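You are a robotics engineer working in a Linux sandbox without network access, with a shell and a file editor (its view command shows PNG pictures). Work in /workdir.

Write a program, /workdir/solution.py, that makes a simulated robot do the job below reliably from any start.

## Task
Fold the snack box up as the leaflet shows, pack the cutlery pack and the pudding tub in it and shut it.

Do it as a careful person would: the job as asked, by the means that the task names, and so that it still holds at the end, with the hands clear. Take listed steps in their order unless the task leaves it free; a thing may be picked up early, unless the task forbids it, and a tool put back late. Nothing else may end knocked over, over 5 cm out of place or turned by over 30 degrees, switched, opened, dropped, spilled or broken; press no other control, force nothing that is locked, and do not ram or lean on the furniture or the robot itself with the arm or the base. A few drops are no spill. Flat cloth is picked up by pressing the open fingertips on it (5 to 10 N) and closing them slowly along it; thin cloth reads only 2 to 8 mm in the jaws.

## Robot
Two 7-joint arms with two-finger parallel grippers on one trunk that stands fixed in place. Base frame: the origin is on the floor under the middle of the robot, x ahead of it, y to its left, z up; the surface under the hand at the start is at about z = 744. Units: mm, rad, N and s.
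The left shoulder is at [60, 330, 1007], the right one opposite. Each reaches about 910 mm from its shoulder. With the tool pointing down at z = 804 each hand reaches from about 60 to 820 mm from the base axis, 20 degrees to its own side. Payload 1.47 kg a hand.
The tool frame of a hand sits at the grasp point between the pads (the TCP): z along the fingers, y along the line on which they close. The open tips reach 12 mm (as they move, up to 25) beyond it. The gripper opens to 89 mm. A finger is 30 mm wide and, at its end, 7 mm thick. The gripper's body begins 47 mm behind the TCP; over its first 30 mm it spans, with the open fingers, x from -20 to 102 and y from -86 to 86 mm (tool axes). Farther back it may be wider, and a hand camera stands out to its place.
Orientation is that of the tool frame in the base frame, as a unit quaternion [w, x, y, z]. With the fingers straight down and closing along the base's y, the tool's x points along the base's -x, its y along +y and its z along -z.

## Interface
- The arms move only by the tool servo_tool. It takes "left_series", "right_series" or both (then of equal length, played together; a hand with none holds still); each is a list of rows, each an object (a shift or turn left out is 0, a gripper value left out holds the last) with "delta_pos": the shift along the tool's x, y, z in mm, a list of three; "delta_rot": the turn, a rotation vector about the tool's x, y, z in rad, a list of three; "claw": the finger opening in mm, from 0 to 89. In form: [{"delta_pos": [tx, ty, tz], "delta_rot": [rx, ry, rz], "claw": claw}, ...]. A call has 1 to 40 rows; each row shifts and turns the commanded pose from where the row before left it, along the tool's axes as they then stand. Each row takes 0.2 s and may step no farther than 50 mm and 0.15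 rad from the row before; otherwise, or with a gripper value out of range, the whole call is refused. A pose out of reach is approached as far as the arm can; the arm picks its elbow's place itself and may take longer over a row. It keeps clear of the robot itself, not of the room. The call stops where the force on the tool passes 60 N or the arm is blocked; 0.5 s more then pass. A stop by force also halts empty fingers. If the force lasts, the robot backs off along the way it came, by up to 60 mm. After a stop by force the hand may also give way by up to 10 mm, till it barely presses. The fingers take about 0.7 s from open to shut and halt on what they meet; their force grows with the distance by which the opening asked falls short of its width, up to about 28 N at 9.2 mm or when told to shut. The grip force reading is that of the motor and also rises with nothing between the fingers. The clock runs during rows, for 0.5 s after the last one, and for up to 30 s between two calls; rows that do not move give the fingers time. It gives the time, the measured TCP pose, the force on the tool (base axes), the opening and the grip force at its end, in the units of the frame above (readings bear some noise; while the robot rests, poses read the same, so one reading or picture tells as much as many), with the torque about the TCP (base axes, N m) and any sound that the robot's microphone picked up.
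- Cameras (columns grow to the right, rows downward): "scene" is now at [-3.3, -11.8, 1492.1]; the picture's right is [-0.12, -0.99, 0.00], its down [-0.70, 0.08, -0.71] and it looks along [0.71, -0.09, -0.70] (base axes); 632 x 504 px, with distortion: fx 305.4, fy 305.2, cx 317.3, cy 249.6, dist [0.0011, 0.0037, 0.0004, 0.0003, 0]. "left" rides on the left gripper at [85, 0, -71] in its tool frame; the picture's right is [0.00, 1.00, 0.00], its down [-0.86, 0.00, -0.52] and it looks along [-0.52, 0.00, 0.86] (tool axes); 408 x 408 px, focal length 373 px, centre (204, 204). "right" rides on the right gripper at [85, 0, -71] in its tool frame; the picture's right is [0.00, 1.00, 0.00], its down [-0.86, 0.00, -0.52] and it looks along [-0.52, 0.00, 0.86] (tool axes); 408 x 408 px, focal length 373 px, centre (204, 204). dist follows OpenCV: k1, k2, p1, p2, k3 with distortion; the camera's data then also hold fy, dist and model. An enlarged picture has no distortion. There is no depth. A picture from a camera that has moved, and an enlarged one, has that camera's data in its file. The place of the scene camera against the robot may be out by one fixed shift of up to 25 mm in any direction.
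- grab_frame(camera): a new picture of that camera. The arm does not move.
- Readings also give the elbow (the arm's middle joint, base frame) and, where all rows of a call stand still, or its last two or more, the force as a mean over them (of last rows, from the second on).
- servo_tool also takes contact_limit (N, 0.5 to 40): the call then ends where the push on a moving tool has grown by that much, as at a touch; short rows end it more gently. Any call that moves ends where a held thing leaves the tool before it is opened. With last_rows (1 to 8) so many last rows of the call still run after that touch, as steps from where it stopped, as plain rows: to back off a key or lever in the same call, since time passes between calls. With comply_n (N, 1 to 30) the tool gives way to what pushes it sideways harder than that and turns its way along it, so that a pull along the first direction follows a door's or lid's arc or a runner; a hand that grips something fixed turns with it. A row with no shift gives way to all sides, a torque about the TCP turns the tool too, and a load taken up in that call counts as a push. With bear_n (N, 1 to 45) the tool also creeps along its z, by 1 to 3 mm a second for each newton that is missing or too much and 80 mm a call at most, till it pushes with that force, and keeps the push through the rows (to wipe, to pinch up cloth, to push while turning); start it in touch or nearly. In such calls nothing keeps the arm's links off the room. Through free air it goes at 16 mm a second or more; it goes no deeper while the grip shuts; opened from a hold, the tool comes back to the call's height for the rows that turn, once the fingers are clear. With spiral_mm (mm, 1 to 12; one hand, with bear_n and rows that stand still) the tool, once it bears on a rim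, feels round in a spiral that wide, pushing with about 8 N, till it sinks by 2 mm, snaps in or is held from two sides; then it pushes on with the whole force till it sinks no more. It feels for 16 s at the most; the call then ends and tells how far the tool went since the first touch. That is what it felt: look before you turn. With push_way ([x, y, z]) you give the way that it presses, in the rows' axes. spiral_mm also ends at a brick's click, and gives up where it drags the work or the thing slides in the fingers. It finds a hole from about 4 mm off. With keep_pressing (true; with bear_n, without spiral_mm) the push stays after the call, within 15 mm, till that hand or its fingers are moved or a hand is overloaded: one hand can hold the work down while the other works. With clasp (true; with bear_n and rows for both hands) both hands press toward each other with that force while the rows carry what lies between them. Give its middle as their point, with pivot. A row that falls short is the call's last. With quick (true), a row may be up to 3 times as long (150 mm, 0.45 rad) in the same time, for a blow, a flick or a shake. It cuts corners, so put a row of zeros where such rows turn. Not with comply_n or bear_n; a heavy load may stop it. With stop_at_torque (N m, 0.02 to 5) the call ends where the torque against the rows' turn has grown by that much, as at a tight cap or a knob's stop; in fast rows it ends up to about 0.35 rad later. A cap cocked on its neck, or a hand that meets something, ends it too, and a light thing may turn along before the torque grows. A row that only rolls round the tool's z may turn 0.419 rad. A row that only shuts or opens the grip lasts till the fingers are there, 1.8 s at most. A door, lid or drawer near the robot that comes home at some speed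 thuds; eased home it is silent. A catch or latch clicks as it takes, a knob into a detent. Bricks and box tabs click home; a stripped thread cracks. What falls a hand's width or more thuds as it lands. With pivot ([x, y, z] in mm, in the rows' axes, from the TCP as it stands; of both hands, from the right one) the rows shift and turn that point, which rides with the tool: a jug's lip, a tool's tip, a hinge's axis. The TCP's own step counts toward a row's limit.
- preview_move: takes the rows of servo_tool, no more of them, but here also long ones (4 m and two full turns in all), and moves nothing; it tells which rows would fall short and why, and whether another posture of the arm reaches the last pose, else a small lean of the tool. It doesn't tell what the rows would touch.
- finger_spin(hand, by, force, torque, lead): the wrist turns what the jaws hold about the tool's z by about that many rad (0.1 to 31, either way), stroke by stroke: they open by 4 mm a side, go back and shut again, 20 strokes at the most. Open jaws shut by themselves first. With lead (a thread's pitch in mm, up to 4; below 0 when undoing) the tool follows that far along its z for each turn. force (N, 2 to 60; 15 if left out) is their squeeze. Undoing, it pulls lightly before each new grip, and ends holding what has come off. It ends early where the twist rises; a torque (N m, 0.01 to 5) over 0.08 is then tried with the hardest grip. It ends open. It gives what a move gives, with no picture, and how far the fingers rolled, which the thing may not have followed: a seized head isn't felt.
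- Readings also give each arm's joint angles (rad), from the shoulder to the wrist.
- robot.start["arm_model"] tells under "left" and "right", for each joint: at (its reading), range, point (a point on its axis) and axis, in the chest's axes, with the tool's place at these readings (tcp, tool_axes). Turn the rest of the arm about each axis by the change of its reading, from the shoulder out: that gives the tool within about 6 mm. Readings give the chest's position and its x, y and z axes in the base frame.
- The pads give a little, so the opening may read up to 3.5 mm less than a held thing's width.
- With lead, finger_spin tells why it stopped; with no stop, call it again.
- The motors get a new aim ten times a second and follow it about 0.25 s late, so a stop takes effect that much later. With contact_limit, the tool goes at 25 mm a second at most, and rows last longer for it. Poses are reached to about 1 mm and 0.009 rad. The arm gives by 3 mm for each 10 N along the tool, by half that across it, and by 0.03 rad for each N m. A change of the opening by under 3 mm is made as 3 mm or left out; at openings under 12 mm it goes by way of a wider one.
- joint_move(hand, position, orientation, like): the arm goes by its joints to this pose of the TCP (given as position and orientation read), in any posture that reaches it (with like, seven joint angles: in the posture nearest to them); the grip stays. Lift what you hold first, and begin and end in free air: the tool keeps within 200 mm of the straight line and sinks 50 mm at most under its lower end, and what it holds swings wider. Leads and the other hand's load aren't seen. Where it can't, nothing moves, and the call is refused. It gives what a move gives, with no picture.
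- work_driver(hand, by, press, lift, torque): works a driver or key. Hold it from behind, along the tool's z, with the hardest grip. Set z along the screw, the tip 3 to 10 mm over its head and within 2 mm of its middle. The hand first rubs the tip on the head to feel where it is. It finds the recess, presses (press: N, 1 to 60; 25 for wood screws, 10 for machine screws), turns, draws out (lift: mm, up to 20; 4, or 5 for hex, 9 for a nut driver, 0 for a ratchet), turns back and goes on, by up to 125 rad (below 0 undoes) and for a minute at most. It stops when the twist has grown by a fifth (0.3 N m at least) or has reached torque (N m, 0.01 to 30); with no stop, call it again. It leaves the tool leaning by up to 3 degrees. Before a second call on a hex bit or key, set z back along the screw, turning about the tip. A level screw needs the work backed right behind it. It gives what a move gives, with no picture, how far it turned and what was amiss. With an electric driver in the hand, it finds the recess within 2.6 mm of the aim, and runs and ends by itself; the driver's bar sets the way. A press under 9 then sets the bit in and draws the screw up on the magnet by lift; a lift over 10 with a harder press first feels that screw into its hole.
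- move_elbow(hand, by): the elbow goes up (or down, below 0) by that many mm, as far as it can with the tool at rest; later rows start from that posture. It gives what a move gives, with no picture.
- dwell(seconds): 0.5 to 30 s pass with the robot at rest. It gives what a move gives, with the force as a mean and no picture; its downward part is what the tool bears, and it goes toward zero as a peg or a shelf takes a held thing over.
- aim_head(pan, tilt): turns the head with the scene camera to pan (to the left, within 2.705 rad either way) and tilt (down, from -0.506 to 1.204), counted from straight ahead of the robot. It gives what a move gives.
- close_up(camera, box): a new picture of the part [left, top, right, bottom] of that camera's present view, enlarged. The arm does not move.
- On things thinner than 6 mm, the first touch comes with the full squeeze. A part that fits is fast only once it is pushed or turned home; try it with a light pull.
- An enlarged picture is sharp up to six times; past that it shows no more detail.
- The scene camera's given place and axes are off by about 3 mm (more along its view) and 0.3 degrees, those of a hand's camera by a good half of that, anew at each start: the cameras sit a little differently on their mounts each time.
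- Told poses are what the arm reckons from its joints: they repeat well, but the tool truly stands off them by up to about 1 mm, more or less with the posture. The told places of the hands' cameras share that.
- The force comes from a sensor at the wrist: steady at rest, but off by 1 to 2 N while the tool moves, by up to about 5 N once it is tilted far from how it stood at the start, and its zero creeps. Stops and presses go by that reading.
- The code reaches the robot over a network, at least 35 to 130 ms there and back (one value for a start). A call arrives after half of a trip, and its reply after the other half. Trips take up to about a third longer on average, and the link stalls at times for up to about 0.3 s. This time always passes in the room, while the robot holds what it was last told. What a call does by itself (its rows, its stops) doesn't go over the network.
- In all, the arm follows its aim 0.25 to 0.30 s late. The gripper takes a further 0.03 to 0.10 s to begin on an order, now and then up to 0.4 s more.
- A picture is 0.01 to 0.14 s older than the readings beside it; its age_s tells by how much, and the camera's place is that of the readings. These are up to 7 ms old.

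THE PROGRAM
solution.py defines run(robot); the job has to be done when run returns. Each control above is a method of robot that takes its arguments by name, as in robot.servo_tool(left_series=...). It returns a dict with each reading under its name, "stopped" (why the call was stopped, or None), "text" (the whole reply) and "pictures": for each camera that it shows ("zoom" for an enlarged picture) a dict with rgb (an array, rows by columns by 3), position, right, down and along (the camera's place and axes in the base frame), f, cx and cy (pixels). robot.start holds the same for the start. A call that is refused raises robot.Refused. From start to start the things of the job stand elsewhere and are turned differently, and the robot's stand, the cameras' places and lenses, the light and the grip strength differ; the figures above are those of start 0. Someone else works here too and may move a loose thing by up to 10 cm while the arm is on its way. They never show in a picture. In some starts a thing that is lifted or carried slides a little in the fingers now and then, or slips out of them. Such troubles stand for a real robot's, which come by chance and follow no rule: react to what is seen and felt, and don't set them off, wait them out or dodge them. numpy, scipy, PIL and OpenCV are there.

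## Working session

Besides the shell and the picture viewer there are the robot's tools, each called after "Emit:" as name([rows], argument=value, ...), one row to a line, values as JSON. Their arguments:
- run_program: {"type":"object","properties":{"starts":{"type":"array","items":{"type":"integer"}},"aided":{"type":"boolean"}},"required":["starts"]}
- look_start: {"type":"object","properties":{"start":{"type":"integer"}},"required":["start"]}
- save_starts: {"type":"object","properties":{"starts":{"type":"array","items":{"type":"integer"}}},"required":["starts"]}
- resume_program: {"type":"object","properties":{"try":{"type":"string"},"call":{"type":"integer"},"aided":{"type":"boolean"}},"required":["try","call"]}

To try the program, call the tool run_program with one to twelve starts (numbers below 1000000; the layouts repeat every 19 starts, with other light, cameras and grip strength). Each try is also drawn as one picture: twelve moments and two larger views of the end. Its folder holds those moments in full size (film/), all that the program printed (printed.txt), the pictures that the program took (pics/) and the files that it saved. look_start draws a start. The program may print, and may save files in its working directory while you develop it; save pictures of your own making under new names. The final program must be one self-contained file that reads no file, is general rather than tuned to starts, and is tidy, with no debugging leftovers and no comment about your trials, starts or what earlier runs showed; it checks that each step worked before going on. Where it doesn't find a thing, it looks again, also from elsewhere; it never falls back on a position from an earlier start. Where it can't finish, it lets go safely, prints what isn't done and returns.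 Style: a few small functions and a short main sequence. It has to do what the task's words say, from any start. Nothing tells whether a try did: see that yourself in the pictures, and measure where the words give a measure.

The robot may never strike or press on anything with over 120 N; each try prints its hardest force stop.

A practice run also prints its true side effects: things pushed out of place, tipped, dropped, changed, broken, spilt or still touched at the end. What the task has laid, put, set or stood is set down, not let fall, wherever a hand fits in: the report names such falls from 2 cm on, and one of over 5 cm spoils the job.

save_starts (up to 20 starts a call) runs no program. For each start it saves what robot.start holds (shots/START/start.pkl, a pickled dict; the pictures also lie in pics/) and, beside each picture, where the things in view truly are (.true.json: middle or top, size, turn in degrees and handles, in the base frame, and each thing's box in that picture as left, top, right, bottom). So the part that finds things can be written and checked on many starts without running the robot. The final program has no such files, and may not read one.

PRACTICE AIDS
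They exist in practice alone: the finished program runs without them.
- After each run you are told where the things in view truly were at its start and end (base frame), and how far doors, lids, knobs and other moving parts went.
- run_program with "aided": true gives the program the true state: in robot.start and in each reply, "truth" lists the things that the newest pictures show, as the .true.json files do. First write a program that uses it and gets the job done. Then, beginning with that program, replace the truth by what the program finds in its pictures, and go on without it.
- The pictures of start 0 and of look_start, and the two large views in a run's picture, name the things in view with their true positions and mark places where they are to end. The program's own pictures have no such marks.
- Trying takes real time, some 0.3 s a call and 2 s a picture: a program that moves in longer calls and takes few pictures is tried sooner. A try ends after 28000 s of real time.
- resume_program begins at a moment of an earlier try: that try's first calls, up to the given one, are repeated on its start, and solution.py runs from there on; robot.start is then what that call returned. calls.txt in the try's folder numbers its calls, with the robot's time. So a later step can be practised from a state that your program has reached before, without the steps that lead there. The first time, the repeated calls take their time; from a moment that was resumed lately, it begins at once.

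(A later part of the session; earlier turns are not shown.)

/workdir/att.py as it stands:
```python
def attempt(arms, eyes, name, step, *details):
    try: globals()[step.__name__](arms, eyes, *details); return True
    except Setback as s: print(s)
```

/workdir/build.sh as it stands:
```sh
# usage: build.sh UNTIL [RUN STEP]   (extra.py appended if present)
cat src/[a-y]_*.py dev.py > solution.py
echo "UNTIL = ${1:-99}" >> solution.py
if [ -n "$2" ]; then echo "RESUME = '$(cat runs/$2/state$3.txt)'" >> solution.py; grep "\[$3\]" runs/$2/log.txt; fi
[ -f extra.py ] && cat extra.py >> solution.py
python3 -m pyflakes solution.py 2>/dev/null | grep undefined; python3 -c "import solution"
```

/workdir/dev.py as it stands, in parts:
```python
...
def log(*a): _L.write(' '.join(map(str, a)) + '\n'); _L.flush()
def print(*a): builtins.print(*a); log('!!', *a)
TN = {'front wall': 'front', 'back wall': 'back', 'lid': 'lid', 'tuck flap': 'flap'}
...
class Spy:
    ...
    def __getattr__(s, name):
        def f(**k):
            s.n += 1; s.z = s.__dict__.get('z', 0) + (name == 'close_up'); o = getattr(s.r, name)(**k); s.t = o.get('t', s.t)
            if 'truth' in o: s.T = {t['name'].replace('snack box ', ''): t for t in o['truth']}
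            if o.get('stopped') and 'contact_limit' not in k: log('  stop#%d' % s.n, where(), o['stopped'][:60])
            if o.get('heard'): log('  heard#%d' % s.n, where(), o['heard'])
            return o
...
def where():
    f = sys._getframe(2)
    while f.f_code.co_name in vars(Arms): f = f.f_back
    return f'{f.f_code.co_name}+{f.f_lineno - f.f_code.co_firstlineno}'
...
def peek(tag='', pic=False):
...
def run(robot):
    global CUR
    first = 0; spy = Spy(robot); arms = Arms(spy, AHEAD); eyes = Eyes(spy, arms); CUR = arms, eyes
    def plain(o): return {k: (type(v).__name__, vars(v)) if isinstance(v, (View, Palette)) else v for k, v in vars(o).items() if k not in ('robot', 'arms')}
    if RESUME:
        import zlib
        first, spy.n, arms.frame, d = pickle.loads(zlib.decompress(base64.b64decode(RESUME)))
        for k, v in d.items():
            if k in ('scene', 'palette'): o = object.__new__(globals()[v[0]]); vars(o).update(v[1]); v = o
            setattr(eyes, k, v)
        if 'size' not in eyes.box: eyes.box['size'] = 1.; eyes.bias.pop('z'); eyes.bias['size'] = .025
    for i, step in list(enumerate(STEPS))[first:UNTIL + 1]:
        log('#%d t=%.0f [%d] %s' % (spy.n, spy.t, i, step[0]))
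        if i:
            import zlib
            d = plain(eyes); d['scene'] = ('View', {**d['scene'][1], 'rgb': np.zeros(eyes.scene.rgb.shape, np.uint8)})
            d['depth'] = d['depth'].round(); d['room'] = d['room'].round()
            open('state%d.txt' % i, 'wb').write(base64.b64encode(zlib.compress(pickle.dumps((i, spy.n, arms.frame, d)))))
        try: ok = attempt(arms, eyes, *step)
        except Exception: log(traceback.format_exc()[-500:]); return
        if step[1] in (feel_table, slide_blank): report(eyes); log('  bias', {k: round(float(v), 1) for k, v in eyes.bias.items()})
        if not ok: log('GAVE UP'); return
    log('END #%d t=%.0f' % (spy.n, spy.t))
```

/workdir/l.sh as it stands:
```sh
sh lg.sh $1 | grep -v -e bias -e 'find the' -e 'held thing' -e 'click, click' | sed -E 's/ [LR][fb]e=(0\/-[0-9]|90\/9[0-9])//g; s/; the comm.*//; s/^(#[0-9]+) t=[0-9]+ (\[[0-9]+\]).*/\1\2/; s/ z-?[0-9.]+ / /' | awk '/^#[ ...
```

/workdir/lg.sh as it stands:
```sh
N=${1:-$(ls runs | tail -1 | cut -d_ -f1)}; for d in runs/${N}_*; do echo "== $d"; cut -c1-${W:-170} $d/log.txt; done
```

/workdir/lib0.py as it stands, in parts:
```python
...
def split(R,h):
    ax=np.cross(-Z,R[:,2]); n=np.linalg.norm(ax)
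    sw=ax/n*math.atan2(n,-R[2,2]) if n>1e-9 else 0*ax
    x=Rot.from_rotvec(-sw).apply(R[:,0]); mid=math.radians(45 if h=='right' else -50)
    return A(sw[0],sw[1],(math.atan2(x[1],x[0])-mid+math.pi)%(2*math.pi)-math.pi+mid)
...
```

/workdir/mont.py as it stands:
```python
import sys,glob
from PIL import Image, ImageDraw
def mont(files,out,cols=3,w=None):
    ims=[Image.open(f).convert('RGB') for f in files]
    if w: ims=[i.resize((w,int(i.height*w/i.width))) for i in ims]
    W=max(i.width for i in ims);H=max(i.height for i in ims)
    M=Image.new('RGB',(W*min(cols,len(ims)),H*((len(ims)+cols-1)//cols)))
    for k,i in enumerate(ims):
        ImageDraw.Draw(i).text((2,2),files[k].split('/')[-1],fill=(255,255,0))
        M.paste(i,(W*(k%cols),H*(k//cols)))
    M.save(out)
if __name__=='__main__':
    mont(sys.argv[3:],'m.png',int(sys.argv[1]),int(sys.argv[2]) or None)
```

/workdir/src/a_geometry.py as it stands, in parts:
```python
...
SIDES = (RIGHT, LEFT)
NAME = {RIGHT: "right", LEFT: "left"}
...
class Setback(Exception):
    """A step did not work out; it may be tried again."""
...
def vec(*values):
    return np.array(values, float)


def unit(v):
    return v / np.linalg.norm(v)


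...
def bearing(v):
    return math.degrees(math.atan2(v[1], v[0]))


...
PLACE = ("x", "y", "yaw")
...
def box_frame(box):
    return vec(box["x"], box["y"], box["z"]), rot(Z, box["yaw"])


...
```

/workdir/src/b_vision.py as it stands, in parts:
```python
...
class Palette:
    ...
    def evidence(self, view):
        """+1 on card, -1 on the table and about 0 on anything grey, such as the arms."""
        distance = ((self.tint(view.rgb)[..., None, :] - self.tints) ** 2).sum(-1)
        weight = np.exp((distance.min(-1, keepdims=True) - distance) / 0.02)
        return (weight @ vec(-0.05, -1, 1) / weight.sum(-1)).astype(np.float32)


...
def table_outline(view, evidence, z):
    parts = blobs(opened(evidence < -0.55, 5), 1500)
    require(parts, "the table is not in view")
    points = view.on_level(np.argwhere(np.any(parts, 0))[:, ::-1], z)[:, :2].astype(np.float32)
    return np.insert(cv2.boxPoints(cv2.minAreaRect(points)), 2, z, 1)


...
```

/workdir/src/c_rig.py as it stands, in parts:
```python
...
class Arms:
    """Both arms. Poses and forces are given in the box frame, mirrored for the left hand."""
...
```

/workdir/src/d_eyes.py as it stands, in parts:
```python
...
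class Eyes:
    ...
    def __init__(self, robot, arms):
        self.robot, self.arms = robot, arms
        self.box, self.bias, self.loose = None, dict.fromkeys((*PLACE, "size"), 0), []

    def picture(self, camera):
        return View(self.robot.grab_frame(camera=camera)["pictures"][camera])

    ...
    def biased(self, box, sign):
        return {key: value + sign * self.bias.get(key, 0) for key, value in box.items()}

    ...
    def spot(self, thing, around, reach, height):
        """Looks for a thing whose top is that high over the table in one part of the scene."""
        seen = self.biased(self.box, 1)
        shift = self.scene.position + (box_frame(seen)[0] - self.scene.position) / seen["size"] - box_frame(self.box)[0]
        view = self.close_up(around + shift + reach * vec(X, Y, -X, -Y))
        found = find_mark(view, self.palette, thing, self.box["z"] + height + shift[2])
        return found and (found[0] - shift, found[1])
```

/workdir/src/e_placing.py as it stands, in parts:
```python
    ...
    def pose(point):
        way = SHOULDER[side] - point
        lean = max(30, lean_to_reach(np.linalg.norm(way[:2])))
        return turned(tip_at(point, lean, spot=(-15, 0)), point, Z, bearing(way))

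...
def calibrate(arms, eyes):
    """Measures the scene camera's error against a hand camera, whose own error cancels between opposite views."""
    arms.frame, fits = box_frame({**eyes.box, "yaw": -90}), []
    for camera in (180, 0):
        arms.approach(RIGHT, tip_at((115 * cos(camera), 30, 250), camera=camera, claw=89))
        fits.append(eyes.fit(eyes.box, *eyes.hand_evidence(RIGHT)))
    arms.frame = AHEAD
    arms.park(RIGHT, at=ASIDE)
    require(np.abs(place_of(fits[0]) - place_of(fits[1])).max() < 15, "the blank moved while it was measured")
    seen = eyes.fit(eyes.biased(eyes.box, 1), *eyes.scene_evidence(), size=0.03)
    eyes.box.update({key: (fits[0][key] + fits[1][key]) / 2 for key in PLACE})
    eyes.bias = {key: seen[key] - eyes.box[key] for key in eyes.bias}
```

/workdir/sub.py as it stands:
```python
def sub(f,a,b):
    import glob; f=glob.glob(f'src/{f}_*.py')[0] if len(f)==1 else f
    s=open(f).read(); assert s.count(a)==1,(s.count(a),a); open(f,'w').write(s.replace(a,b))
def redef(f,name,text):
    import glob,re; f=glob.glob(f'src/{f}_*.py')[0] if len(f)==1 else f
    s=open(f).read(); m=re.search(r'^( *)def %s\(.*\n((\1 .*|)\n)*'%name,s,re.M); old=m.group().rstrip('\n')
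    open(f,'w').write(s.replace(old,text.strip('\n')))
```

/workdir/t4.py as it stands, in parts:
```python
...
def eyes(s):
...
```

Emit:
run_program(starts=[13,11,7], aided=true)

```text
start 13: the program ran to its end; ended at 188 s after 111 calls; force stops 0; side effects: none; picture: runs/067_start13/film.png
truly, at the start (base frame, mm): snack box middle [571.0, -302.0, 734.0], turned -168.0 degrees; cutlery pack middle [478.0, 179.0, 750.0], turned -108.0 degrees; snack box inside top [572.0, -306.0, 735.0], turned -168.0 degrees; pudding tub middle [518.0, 48.0, 759.0], turned 164.0 degrees; white kitchen board middle [507.0, 134.0, 737.0], turned 164.0 degrees; snack box right inner wall middle [377.0, -342.0, 734.0], turned to -0.0 degrees (shut 90.0, open 0.0); snack box right wall top middle [409.0, -335.0, 734.0], turned to -0.0 degrees (shut 90.0, open 0.0); snack box right front ear middle [432.0, -241.0, 734.0], turned to -0.0 degrees (shut 90.0, open 0.0); snack box right outer wall middle [442.0, -329.0, 734.0], turned to -0.0 degrees (shut 90.0, open 0.0); snack box right back ear middle [467.0, -413.0, 734.0], turned to 0.0 degrees (shut 90.0, open 0.0); snack box front wall middle [553.0, -215.0, 734.0], turned to 0.0 degrees (shut 90.0, open 0.0); snack box right lid wing middle [494.0, -501.0, 734.0], turned to 0.0 degrees (shut 90.0, open 0.0); snack box back wall middle [589.0, -390.0, 734.0], turned to -0.0 degrees (shut 90.0, open 0.0)
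truly, at the end (base frame, mm): snack box middle [424.0, -248.0, 735.0], turned -102.0 degrees; cutlery pack middle [478.0, 179.0, 750.0], turned -108.0 degrees; snack box inside top [428.0, -249.0, 736.0], turned -102.0 degrees; pudding tub middle [518.0, 48.0, 759.0], turned 164.0 degrees; snack box right inner wall middle [383.0, -442.0, 735.0], turned to 0.0 degrees (shut 90.0, open 0.0); snack box right wall top middle [390.0, -410.0, 735.0], turned to 0.1 degrees (shut 90.0, open 0.0); snack box right outer wall middle [397.0, -377.0, 735.0], turned to -0.0 degrees (shut 90.0, open 0.0); snack box right front ear middle [312.0, -352.0, 734.0], turned to 0.0 degrees (shut 90.0, open 0.0); white kitchen board middle [507.0, 134.0, 737.0], turned 164.0 degrees; snack box right back ear middle [484.0, -388.0, 735.0], turned to 1.2 degrees (shut 90.0, open 0.0); snack box left inner wall middle [465.0, -54.0, 735.0], turned to 0.0 degrees (shut 90.0, open 0.0); snack box right lid wing middle [576.0, -398.0, 735.0], turned to 0.0 degrees (shut 90.0, open 0.0); snack box front wall middle [337.0, -230.0, 734.0], turned to -0.0 degrees (shut 90.0, open 0.0); snack box left wall top middle [458.0, -86.0, 735.0], turned to 0.0 degrees (shut 90.0, open 0.0); snack box left front ear middle [364.0, -108.0, 734.0], turned to 0.0 degrees (shut 90.0, open 0.0); snack box back wall middle [512.0, -267.0, 735.0], turned to -0.0 degrees (shut 90.0, open 0.0)
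truly, parts that move: snack box right inner wall turns from 90 (shut) to 0 (open) degrees: -0 at the start, -0 to -0 on the way, 0 at the end; snack box right wall top turns from 90 (shut) to 0 (open) degrees: -0 at the start, -0 to 0.1 on the way, 0.1 at the end; snack box right front ear turns from 90 (shut) to 0 (open) degrees: -0 at the start, -0 to -0 on the way, 0 at the end; snack box right outer wall turns from 90 (shut) to 0 (open) degrees: -0 at the start, -0 to -0 on the way, -0 at the end; snack box right back ear turns from 90 (shut) to 0 (open) degrees: 0 at the start, 0 to 1.2 on the way, 1.2 at the end; snack box front wall turns from 90 (shut) to 0 (open) degrees: 0 at the start, -0.1 to 0 on the way, -0 at the end; snack box right lid wing turns from 90 (shut) to 0 (open) degrees: 0 at the start, 0 to 0 on the way, 0 at the end; snack box back wall turns from 90 (shut) to 0 (open) degrees: -0 at the start, -0 to -0 on the way, -0 at the end
Trying to slide the blank to the table's edge: stopped (left hand): the arm was blocked; the commanded pose is now the measured one.
Trying to slide the blank to the table's edge: stopped (left hand): the arm was blocked (forearm on something outside); the commanded pose is now the measured one.
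Trying to slide the blank to the table's edge: stopped (left hand): the arm was blocked (forearm on something outside); the commanded pose is now the measured one.

start 11: the program ran to its end; ended at 130 s after 81 calls; force stops 0; side effects: none; picture: runs/067_start11/film.png
truly, at the start (base frame, mm): snack box middle [315.0, -558.0, 750.0], turned -83.0 degrees; cutlery pack middle [599.0, -169.0, 765.0], turned 78.0 degrees; pudding tub middle [544.0, -43.0, 775.0], turned -10.0 degrees; white kitchen board middle [565.0, -128.0, 753.0], turned -10.0 degrees; snack box right front ear middle [243.0, -692.0, 750.0], turned to -0.0 degrees (shut 90.0, open 0.0); snack box front wall middle [226.0, -569.0, 750.0], turned to 0.0 degrees (shut 90.0, open 0.0); snack box right outer wall middle [332.0, -689.0, 750.0], turned to -0.0 degrees (shut 90.0, open 0.0); snack box right wall top middle [336.0, -722.0, 750.0], turned to -0.0 degrees (shut 90.0, open 0.0); snack box right inner wall middle [340.0, -754.0, 750.0], turned to 0.0 degrees (shut 90.0, open 0.0); snack box left inner wall middle [290.0, -361.0, 750.0], turned to 0.0 degrees (shut 90.0, open 0.0); snack box left lid wing middle [478.0, -420.0, 750.0], turned to 0.0 degrees (shut 90.0, open 0.0); snack box right back ear middle [418.0, -670.0, 750.0], turned to 0.0 degrees (shut 90.0, open 0.0); snack box left back ear middle [386.0, -423.0, 750.0], turned to 0.0 degrees (shut 90.0, open 0.0); snack box left wall top middle [294.0, -394.0, 750.0], turned to 0.0 degrees (shut 90.0, open 0.0)
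truly, at the end (base frame, mm): snack box middle [313.0, -548.0, 750.0], turned -84.0 degrees; cutlery pack middle [599.0, -169.0, 765.0], turned 78.0 degrees; snack box inside top [317.0, -547.0, 751.0], turned -84.0 degrees; pudding tub middle [544.0, -43.0, 775.0], turned -10.0 degrees; snack box left back ear middle [387.0, -415.0, 750.0], turned to 0.0 degrees (shut 90.0, open 0.0); snack box left outer wall middle [299.0, -417.0, 750.0], turned to 0.0 degrees (shut 90.0, open 0.0); snack box back wall middle [402.0, -538.0, 750.0], turned to -0.0 degrees (shut 90.0, open 0.0); snack box left wall top middle [295.0, -384.0, 750.0], turned to -0.0 degrees (shut 90.0, open 0.0); snack box left lid wing middle [479.0, -413.0, 750.0], turned to 0.0 degrees (shut 90.0, open 0.0); snack box left inner wall middle [292.0, -351.0, 750.0], turned to -0.0 degrees (shut 90.0, open 0.0); snack box lid middle [490.0, -528.0, 750.0], turned to 0.0 degrees (shut 90.0, open 0.0); snack box left front ear middle [212.0, -434.0, 750.0], turned to 0.0 degrees (shut 90.0, open 0.0); snack box front wall middle [225.0, -558.0, 750.0], turned to 0.0 degrees (shut 90.0, open 0.0); snack box right back ear middle [414.0, -662.0, 750.0], turned to -0.0 degrees (shut 90.0, open 0.0); snack box right outer wall middle [328.0, -679.0, 750.0], turned to -0.0 degrees (shut 90.0, open 0.0); snack box tuck flap middle [575.0, -519.0, 750.0], turned to 0.0 degrees (shut 90.0, open 0.0)
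truly, parts that move: snack box right front ear turns from 90 (shut) to 0 (open) degrees: -0 at the start, -0 to -0 on the way, 0 at the end; snack box front wall turns from 90 (shut) to 0 (open) degrees: 0 at the start, 0 to 0 on the way, 0 at the end; snack box right outer wall turns from 90 (shut) to 0 (open) degrees: -0 at the start, -0 to -0 on the way, -0 at the end; snack box right wall top turns from 90 (shut) to 0 (open) degrees: -0 at the start, -0 to -0 on the way, 0 at the end; snack box right inner wall turns from 90 (shut) to 0 (open) degrees: 0 at the start, 0 to 0 on the way, 0 at the end; snack box left inner wall turns from 90 (shut) to 0 (open) degrees: 0 at the start, 0 to 0 on the way, -0 at the end; snack box left lid wing turns from 90 (shut) to 0 (open) degrees: 0 at the start, 0 to 0 on the way, 0 at the end; snack box right back ear turns from 90 (shut) to 0 (open) degrees: 0 at the start, 0 to 0 on the way, -0 at the end
Trying to find the table's height: the blank is no longer in view.
Trying to slide the blank to the table's edge: it found no way there; nothing moved.
Trying to slide the blank to the table's edge: it found no way there; nothing moved.
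Trying to slide the blank to the table's edge: it found no way there; nothing moved.

start 7: the program ran to its end; ended at 484 s after 310 calls; force stops 0; side effects: none; picture: runs/067_start7/film.png
truly, at the start (base frame, mm): snack box middle [558.0, -281.0, 737.0], turned -85.0 degrees; cutlery pack middle [785.0, -23.0, 753.0], turned 151.0 degrees; snack box inside top [562.0, -280.0, 738.0], turned -85.0 degrees; pudding tub middle [649.0, -35.0, 763.0], turned 62.0 degrees; snack box left inner wall middle [540.0, -83.0, 737.0], turned to 0.0 degrees (shut 90.0, open 0.0); snack box left wall top middle [543.0, -116.0, 737.0], turned to 0.0 degrees (shut 90.0, open 0.0); snack box left front ear middle [459.0, -165.0, 737.0], turned to -0.0 degrees (shut 90.0, open 0.0); snack box left outer wall middle [546.0, -149.0, 737.0], turned to -0.1 degrees (shut 90.0, open 0.0); snack box front wall middle [469.0, -289.0, 737.0], turned to -0.0 degrees (shut 90.0, open 0.0); snack box right front ear middle [481.0, -413.0, 737.0], turned to 0.0 degrees (shut 90.0, open 0.0); snack box left back ear middle [634.0, -149.0, 737.0], turned to -0.0 degrees (shut 90.0, open 0.0); snack box right outer wall middle [570.0, -412.0, 737.0], turned to 0.0 degrees (shut 90.0, open 0.0); snack box right wall top middle [573.0, -445.0, 737.0], turned to -0.0 degrees (shut 90.0, open 0.0); white kitchen board middle [735.0, -42.0, 741.0], turned 62.0 degrees; snack box right inner wall middle [576.0, -478.0, 737.0], turned to -0.0 degrees (shut 90.0, open 0.0); snack box right back ear middle [657.0, -397.0, 737.0], turned to -0.0 degrees (shut 90.0, open 0.0)
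truly, at the end (base frame, mm): snack box middle [456.0, -282.0, 737.0], turned -102.0 degrees; cutlery pack middle [753.0, -92.0, 753.0], turned 132.0 degrees; snack box inside top [460.0, -283.0, 738.0], turned -102.0 degrees; pudding tub middle [619.0, -62.0, 763.0], turned 44.0 degrees; snack box right inner wall middle [413.0, -476.0, 737.0], turned to 0.2 degrees (shut 90.0, open 0.0); snack box right wall top middle [420.0, -444.0, 737.0], turned to 0.5 degrees (shut 90.0, open 0.0); snack box right front ear middle [343.0, -385.0, 737.0], turned to 0.0 degrees (shut 90.0, open 0.0); snack box right outer wall middle [428.0, -411.0, 737.0], turned to -0.2 degrees (shut 90.0, open 0.0); snack box right back ear middle [515.0, -423.0, 737.0], turned to -0.2 degrees (shut 90.0, open 0.0); snack box front wall middle [369.0, -263.0, 737.0], turned to -1.2 degrees (shut 90.0, open 0.0); snack box back wall middle [544.0, -302.0, 737.0], turned to 0.1 degrees (shut 90.0, open 0.0); snack box right lid wing middle [606.0, -434.0, 737.0], turned to 0.0 degrees (shut 90.0, open 0.0); snack box left inner wall middle [499.0, -89.0, 737.0], turned to 0.0 degrees (shut 90.0, open 0.0); snack box left front ear middle [397.0, -142.0, 737.0], turned to 0.0 degrees (shut 90.0, open 0.0); snack box left wall top middle [492.0, -121.0, 737.0], turned to -0.0 degrees (shut 90.0, open 0.0); snack box lid middle [630.0, -321.0, 737.0], turned to 0.0 degrees (shut 90.0, open 0.0)
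truly, parts that move: snack box left inner wall turns from 90 (shut) to 0 (open) degrees: 0 at the start, 0 to 0 on the way, 0 at the end; snack box left wall top turns from 90 (shut) to 0 (open) degrees: 0 at the start, 0 to 0 on the way, -0 at the end; snack box left front ear turns from 90 (shut) to 0 (open) degrees: -0 at the start, -0 to -0 on the way, 0 at the end; snack box left outer wall turns from 90 (shut) to 0 (open) degrees: -0.1 at the start, -0.1 to 0 on the way, -0 at the end; snack box front wall turns from 90 (shut) to 0 (open) degrees: -0 at the start, -2.7 to -0 on the way, -1.2 at the end; snack box right front ear turns from 90 (shut) to 0 (open) degrees: 0 at the start, 0 to 0 on the way, 0 at the end; snack box left back ear turns from 90 (shut) to 0 (open) degrees: -0 at the start, -0 to -0 on the way, 0 at the end; snack box right outer wall turns from 90 (shut) to 0 (open) degrees: 0 at the start, -0.5 to 0 on the way, -0.2 at the end
Trying to slide the blank to the table's edge: the blank does not follow the fingers.
Trying to slide the blank to the table's edge: the blank does not follow the fingers.
Trying to slide the blank to the table's edge: the blank does not follow the fingers.
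```

```bash
cd /workdir; sh l.sh
```

```text
== runs/067_start11
  box 318 -568 -82.8 err 2.5 -10.0 -0.1 z-0.3
  box 316 -558 -82.5 err 0.1 0.6 0.3 z-0.1
#30[2]  box 317 -558 -82.5 err 0.8 0.6 0.3 z-0.1
!! Trying to slide the blank to the table's edge: it found no way there; nothing moved.
  box 315 -553 -83.0 err 0.8 0.8 0.4 z-0.1
  box 315 -553 -83.0 err 0.5 0.8 0.4 z-0.1
!! Trying to slide the blank to the table's edge: it found no way there; nothing moved.
  box 315 -551 -83.2 err 0.8 0.2 0.2 z-0.1
  box 315 -550 -83.2 err 0.8 0.8 0.2 z-0.1
!! Trying to slide the blank to the table's edge: it found no way there; nothing moved.
  box 315 -550 -83.2 err 1.4 -2.2 0.7 z-0.1
GAVE UP
== runs/067_start13
  box 571 -303 -168.2 err -0.1 -0.7 0.4 z-1.0
#16[2]  box 571 -303 -168.2 err -0.1 -0.7 0.4 z-1.0
  box 430 -248 -105.1 err -4.8 -0.1 0.5 z-2.0
  stop#49 drag+14 stopped (left hand): the arm was blocked
!! Trying to slide the blank to the table's edge: stopped (left hand): the arm was blocked
  box 424 -251 -102.4 err -4.4 0.4 0.0 z-2.0
  box 423 -252 -102.2 err -5.2 -0.1 0.2 z-2.0
  stop#76 drag+14 stopped (left hand): the arm was blocked (forearm on somethi
!! Trying to slide the blank to the table's edge: stopped (left hand): the arm was blocked (forearm on something outside)
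  box 421 -252 -101.8 err -4.8 -0.1 0.4 z-2.0
  box 422 -252 -102.1 err -4.6 0.1 0.1 z-2.0
  stop#103 drag+14 stopped (left hand): the arm was blocked (forearm on somethi
!! Trying to slide the blank to the table's edge: stopped (left hand): the arm was blocked (forearm on something outside)
  stop#107 attempt+10 stopped in row 6 (left hand): the arm was blocked (forearm o
  box 422 -252 -102.1 err -2.5 -3.4 -0.1 z-2.0
GAVE UP
== runs/067_start7
  box 557 -280 -84.7 err -1.2 1.4 0.3 z-0.5
#16[2]  box 557 -279 -84.7 err -1.2 1.6 0.3 z-0.5
  box 552 -282 -85.2 err -1.5 1.5 -0.2 z-0.5
  box 543 -283 -87.1 err -2.2 2.0 -0.1 z-0.5
  box 530 -285 -89.3 err -1.5 1.8 -0.3 z-0.5
  box 520 -284 -91.5 err -2.5 1.6 0.2 z-0.5
!! Trying to slide the blank to the table's edge: the blank does not follow the fingers.
  box 495 -284 -96.4 err -2.8 1.3 0.3 z-0.5
  box 495 -284 -96.4 err -2.8 1.3 0.3 z-0.5
  box 479 -282 -99.5 err -3.0 1.6 0.2 z-0.5
  box 454 -280 -103.6 err -3.4 1.5 0.2 z-0.5
  box 455 -276 -103.7 err -2.9 1.7 0.1 z-0.5
  box 457 -283 -102.1 err -2.8 1.2 -0.0 z-0.5
!! Trying to slide the blank to the table's edge: the blank does not follow the fingers.
  box 454 -280 -102.8 err -3.4 1.7 0.2 z-0.5
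  box 454 -281 -102.7 err -3.4 1.2 0.3 z-0.5
  box 452 -275 -103.7 err -3.4 1.8 0.3 z-0.5
  box 454 -282 -102.0 err -3.2 1.1 0.2 z-0.5
  box 453 -281 -102.3 err -2.8 1.2 -0.3 z-0.5
  box 453 -281 -102.2 err -3.0 1.6 0.2 z-0.5
!! Trying to slide the blank to the table's edge: the blank does not follow the fingers.
  box 445 -280 -100.0 err -10.9 2.4 2.5 z-0.5
GAVE UP
```

```bash
cd /workdir && python3 - <<'E'
from sub import *
sub('d','dict.fromkeys((*PLACE, "size"), 0)','dict.fromkeys((*PLACE, "z"), 0)')
sub('d','''        seen = self.biased(self.box, 1)
        shift = self.scene.position + (box_frame(seen)[0] - self.scene.position) / seen["size"] - box_frame(self.box)[0]
''','''        shift = vec(self.bias["x"], self.bias["y"], self.bias["z"])
''')
sub('e','''    eyes.box.update({key: (fits''','''    seen.update(zip("xyz", eyes.scene.position + (box_frame(seen)[0] - eyes.scene.position) / seen["size"]))
    eyes.box.update({key: (fits''')
sub('dev.py',"        if 'size' not in eyes.box: eyes.box['size'] = 1.; eyes.bias.pop('z'); eyes.bias['size'] = .025\n","""        if 'size' in eyes.bias:
            q = eyes.biased(eyes.box, 1); eyes.bias.update(zip('xyz', eyes.scene.position + (box_frame(q)[0] - eyes.scene.position) / q['size'] - box_frame(eyes.box)[0])); del eyes.bias['size']
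""")
sub('dev.py',"log('  stop#%d' % s.n, where(), o['stopped'][:60])","log('  stop#%d' % s.n, where(), o['stopped'][:90], *([np.round(o['left_joint angles'], 1), np.round(o['left_elbow'])] if 'left hand): the arm' in o['stopped'] else []))")
sub('dev.py',"log('!!', *a)","log('!!', str(a[0]).split(': ', 1)[-1][:50])")
E
python3 - <<'E'
from t4 import *
for s in range(19):
    e=eyes(s); T=table_outline(e.scene,e.palette.evidence(e.scene),744)[:,:2]
    i=np.argsort(T@vec(.15,1))[2:]; a,b=T[i]; d=unit(b-a); d*=np.sign(d[0]); n=vec(-d[1],d[0])
    print(s,'(%.0f°,%.0f)'%(bearing(d),(a-vec(60,330))@n),end=' ')
E
cat att.py - > extra.py <<'E'
_play=Arms.play
def play(s,series,**k):
    if len(series)==2 and len(series[1])>6:
        for i,j in ((0,1),(1,2),(2,4),(4,7),(7,10)):
            _play(s,{h:p[i:j] for h,p in series.items()}); peek(str(i)+str([np.round(s.pose(h).p,1) for h in SIDES]))
            for h in SIDES: CUR[1].picture(NAME[h])
        raise Setback('x')
    return _play(s,series,**k)
Arms.play=play
E
sh build.sh 2 067_start7 2
```

```text
0 (-14°,219) 1 (-13°,261) 2 (1°,152) 3 (-9°,82) 4 (-14°,156) 5 (-14°,119) 6 (8°,113) 7 (-14°,70) 8 (8°,174) 9 (7°,118) 10 (-14°,161) 11 (-31°,110) 12 (-6°,180) 13 (-4°,65) 14 (10°,114) 15 (12°,171) 16 (-10°,79) 17 (-6°,80) 18 (-9°,163) #16 t=38 [2] slide the blank to the table's edge
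```

Emit:
resume_program(try="067_start7", call=16)

```text
start 7: the program ran to its end; ended at 63 s after 30 calls; force stops 0; side effects: snack box right inner is still touched; picture: runs/068_start7/film.png
truly, at the start (base frame, mm): snack box middle [558.0, -281.0, 737.0], turned -85.0 degrees; cutlery pack middle [785.0, -23.0, 753.0], turned 151.0 degrees; snack box inside top [562.0, -280.0, 738.0], turned -85.0 degrees; pudding tub middle [649.0, -35.0, 763.0], turned 62.0 degrees; snack box left inner wall middle [540.0, -83.0, 737.0], turned to 0.0 degrees (shut 90.0, open 0.0); snack box left wall top middle [543.0, -116.0, 737.0], turned to 0.0 degrees (shut 90.0, open 0.0); snack box left front ear middle [459.0, -165.0, 737.0], turned to -0.0 degrees (shut 90.0, open 0.0); snack box left outer wall middle [546.0, -149.0, 737.0], turned to -0.1 degrees (shut 90.0, open 0.0); snack box front wall middle [469.0, -289.0, 737.0], turned to -0.0 degrees (shut 90.0, open 0.0); snack box right front ear middle [481.0, -413.0, 737.0], turned to 0.0 degrees (shut 90.0, open 0.0); snack box left back ear middle [634.0, -149.0, 737.0], turned to -0.0 degrees (shut 90.0, open 0.0); snack box right outer wall middle [570.0, -412.0, 737.0], turned to 0.0 degrees (shut 90.0, open 0.0); snack box right wall top middle [573.0, -445.0, 737.0], turned to -0.0 degrees (shut 90.0, open 0.0); white kitchen board middle [735.0, -42.0, 741.0], turned 62.0 degrees; snack box right inner wall middle [576.0, -478.0, 737.0], turned to -0.0 degrees (shut 90.0, open 0.0); snack box right back ear middle [657.0, -397.0, 737.0], turned to -0.0 degrees (shut 90.0, open 0.0)
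truly, at the end (base frame, mm): snack box middle [545.0, -286.0, 737.0], turned -88.0 degrees; cutlery pack middle [786.0, -40.0, 753.0], turned 148.0 degrees; snack box inside top [549.0, -286.0, 738.0], turned -88.0 degrees; pudding tub middle [649.0, -46.0, 763.0], turned 60.0 degrees; snack box right wall top middle [550.0, -451.0, 737.0], turned to -0.1 degrees (shut 90.0, open 0.0); snack box right inner wall middle [551.0, -484.0, 737.0], turned to 0.2 degrees (shut 90.0, open 0.0); snack box left front ear middle [453.0, -165.0, 737.0], turned to -0.0 degrees (shut 90.0, open 0.0); snack box right outer wall middle [549.0, -418.0, 737.0], turned to -0.0 degrees (shut 90.0, open 0.0); snack box right front ear middle [461.0, -413.0, 737.0], turned to 0.0 degrees (shut 90.0, open 0.0); snack box right back ear middle [637.0, -408.0, 737.0], turned to -0.0 degrees (shut 90.0, open 0.0); snack box left wall top middle [540.0, -121.0, 737.0], turned to 0.0 degrees (shut 90.0, open 0.0); snack box left outer wall middle [541.0, -154.0, 737.0], turned to -0.0 degrees (shut 90.0, open 0.0); snack box left inner wall middle [539.0, -88.0, 737.0], turned to -0.0 degrees (shut 90.0, open 0.0); snack box front wall middle [456.0, -289.0, 737.0], turned to -0.0 degrees (shut 90.0, open 0.0); snack box right lid wing middle [728.0, -396.0, 737.0], turned to -0.0 degrees (shut 90.0, open 0.0); snack box left back ear middle [629.0, -159.0, 737.0], turned to -0.0 degrees (shut 90.0, open 0.0)
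truly, parts that move: snack box left inner wall turns from 90 (shut) to 0 (open) degrees: 0 at the start, 0 to 0 on the way, -0 at the end; snack box left wall top turns from 90 (shut) to 0 (open) degrees: 0 at the start, 0 to 0 on the way, 0 at the end; snack box left front ear turns from 90 (shut) to 0 (open) degrees: -0 at the start, -0 to -0 on the way, -0 at the end; snack box left outer wall turns from 90 (shut) to 0 (open) degrees: -0.1 at the start, -0.1 to 0 on the way, -0 at the end; snack box front wall turns from 90 (shut) to 0 (open) degrees: -0 at the start, -0 to -0 on the way, -0 at the end; snack box right front ear turns from 90 (shut) to 0 (open) degrees: 0 at the start, 0 to 0 on the way, 0 at the end; snack box left back ear turns from 90 (shut) to 0 (open) degrees: -0 at the start, -0 to -0 on the way, -0 at the end; snack box right outer wall turns from 90 (shut) to 0 (open) degrees: 0 at the start, 0 to 0 on the way, -0 at the end
x
```

```bash
cd /workdir && sh lg.sh; python3 mont.py 5 330 runs/068_start7/pics/0[2-9]*right.png runs/068_start7/pics/0[2-9]*left.png
```

```text
== runs/068_start7
#16 t=0 [2] slide the blank to the table's edge
  box 557 -279 -84.7
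   0[array([270.2, 241.5,  19.9]), array([39.5, 75. , 20.6])] r F-0.9,-1.9,5.9 l F0.0,-1.3,4.6
   1[array([280. , 229. ,  19.8]), array([33.9, 68.9, 20.4])] r F-1.1,1.4,5.3 l F2.0,1.0,4.4
   2[array([302.9, 200.2,  21.7]), array([17.2, 53.2, 22.3])] r F-1.2,0.8,7.3 l F0.8,-0.2,7.2
   4[array([302.9, 173.7,  21.9]), array([22.2, 42. , 22.1])] r F-0.3,2.2,7.4 l F-1.4,0.8,5.8
   7[array([300.6, 149.7,  21.7]), array([30.8, 30.7, 20.6])] r F0.5,2.1,7.3 l F-1.1,0.2,2.8
!! x
  box 557 -279 -84.7
  bias {'x': 8.6, 'y': -3.7, 'yaw': -0.2, 'z': 13.7}
GAVE UP
```

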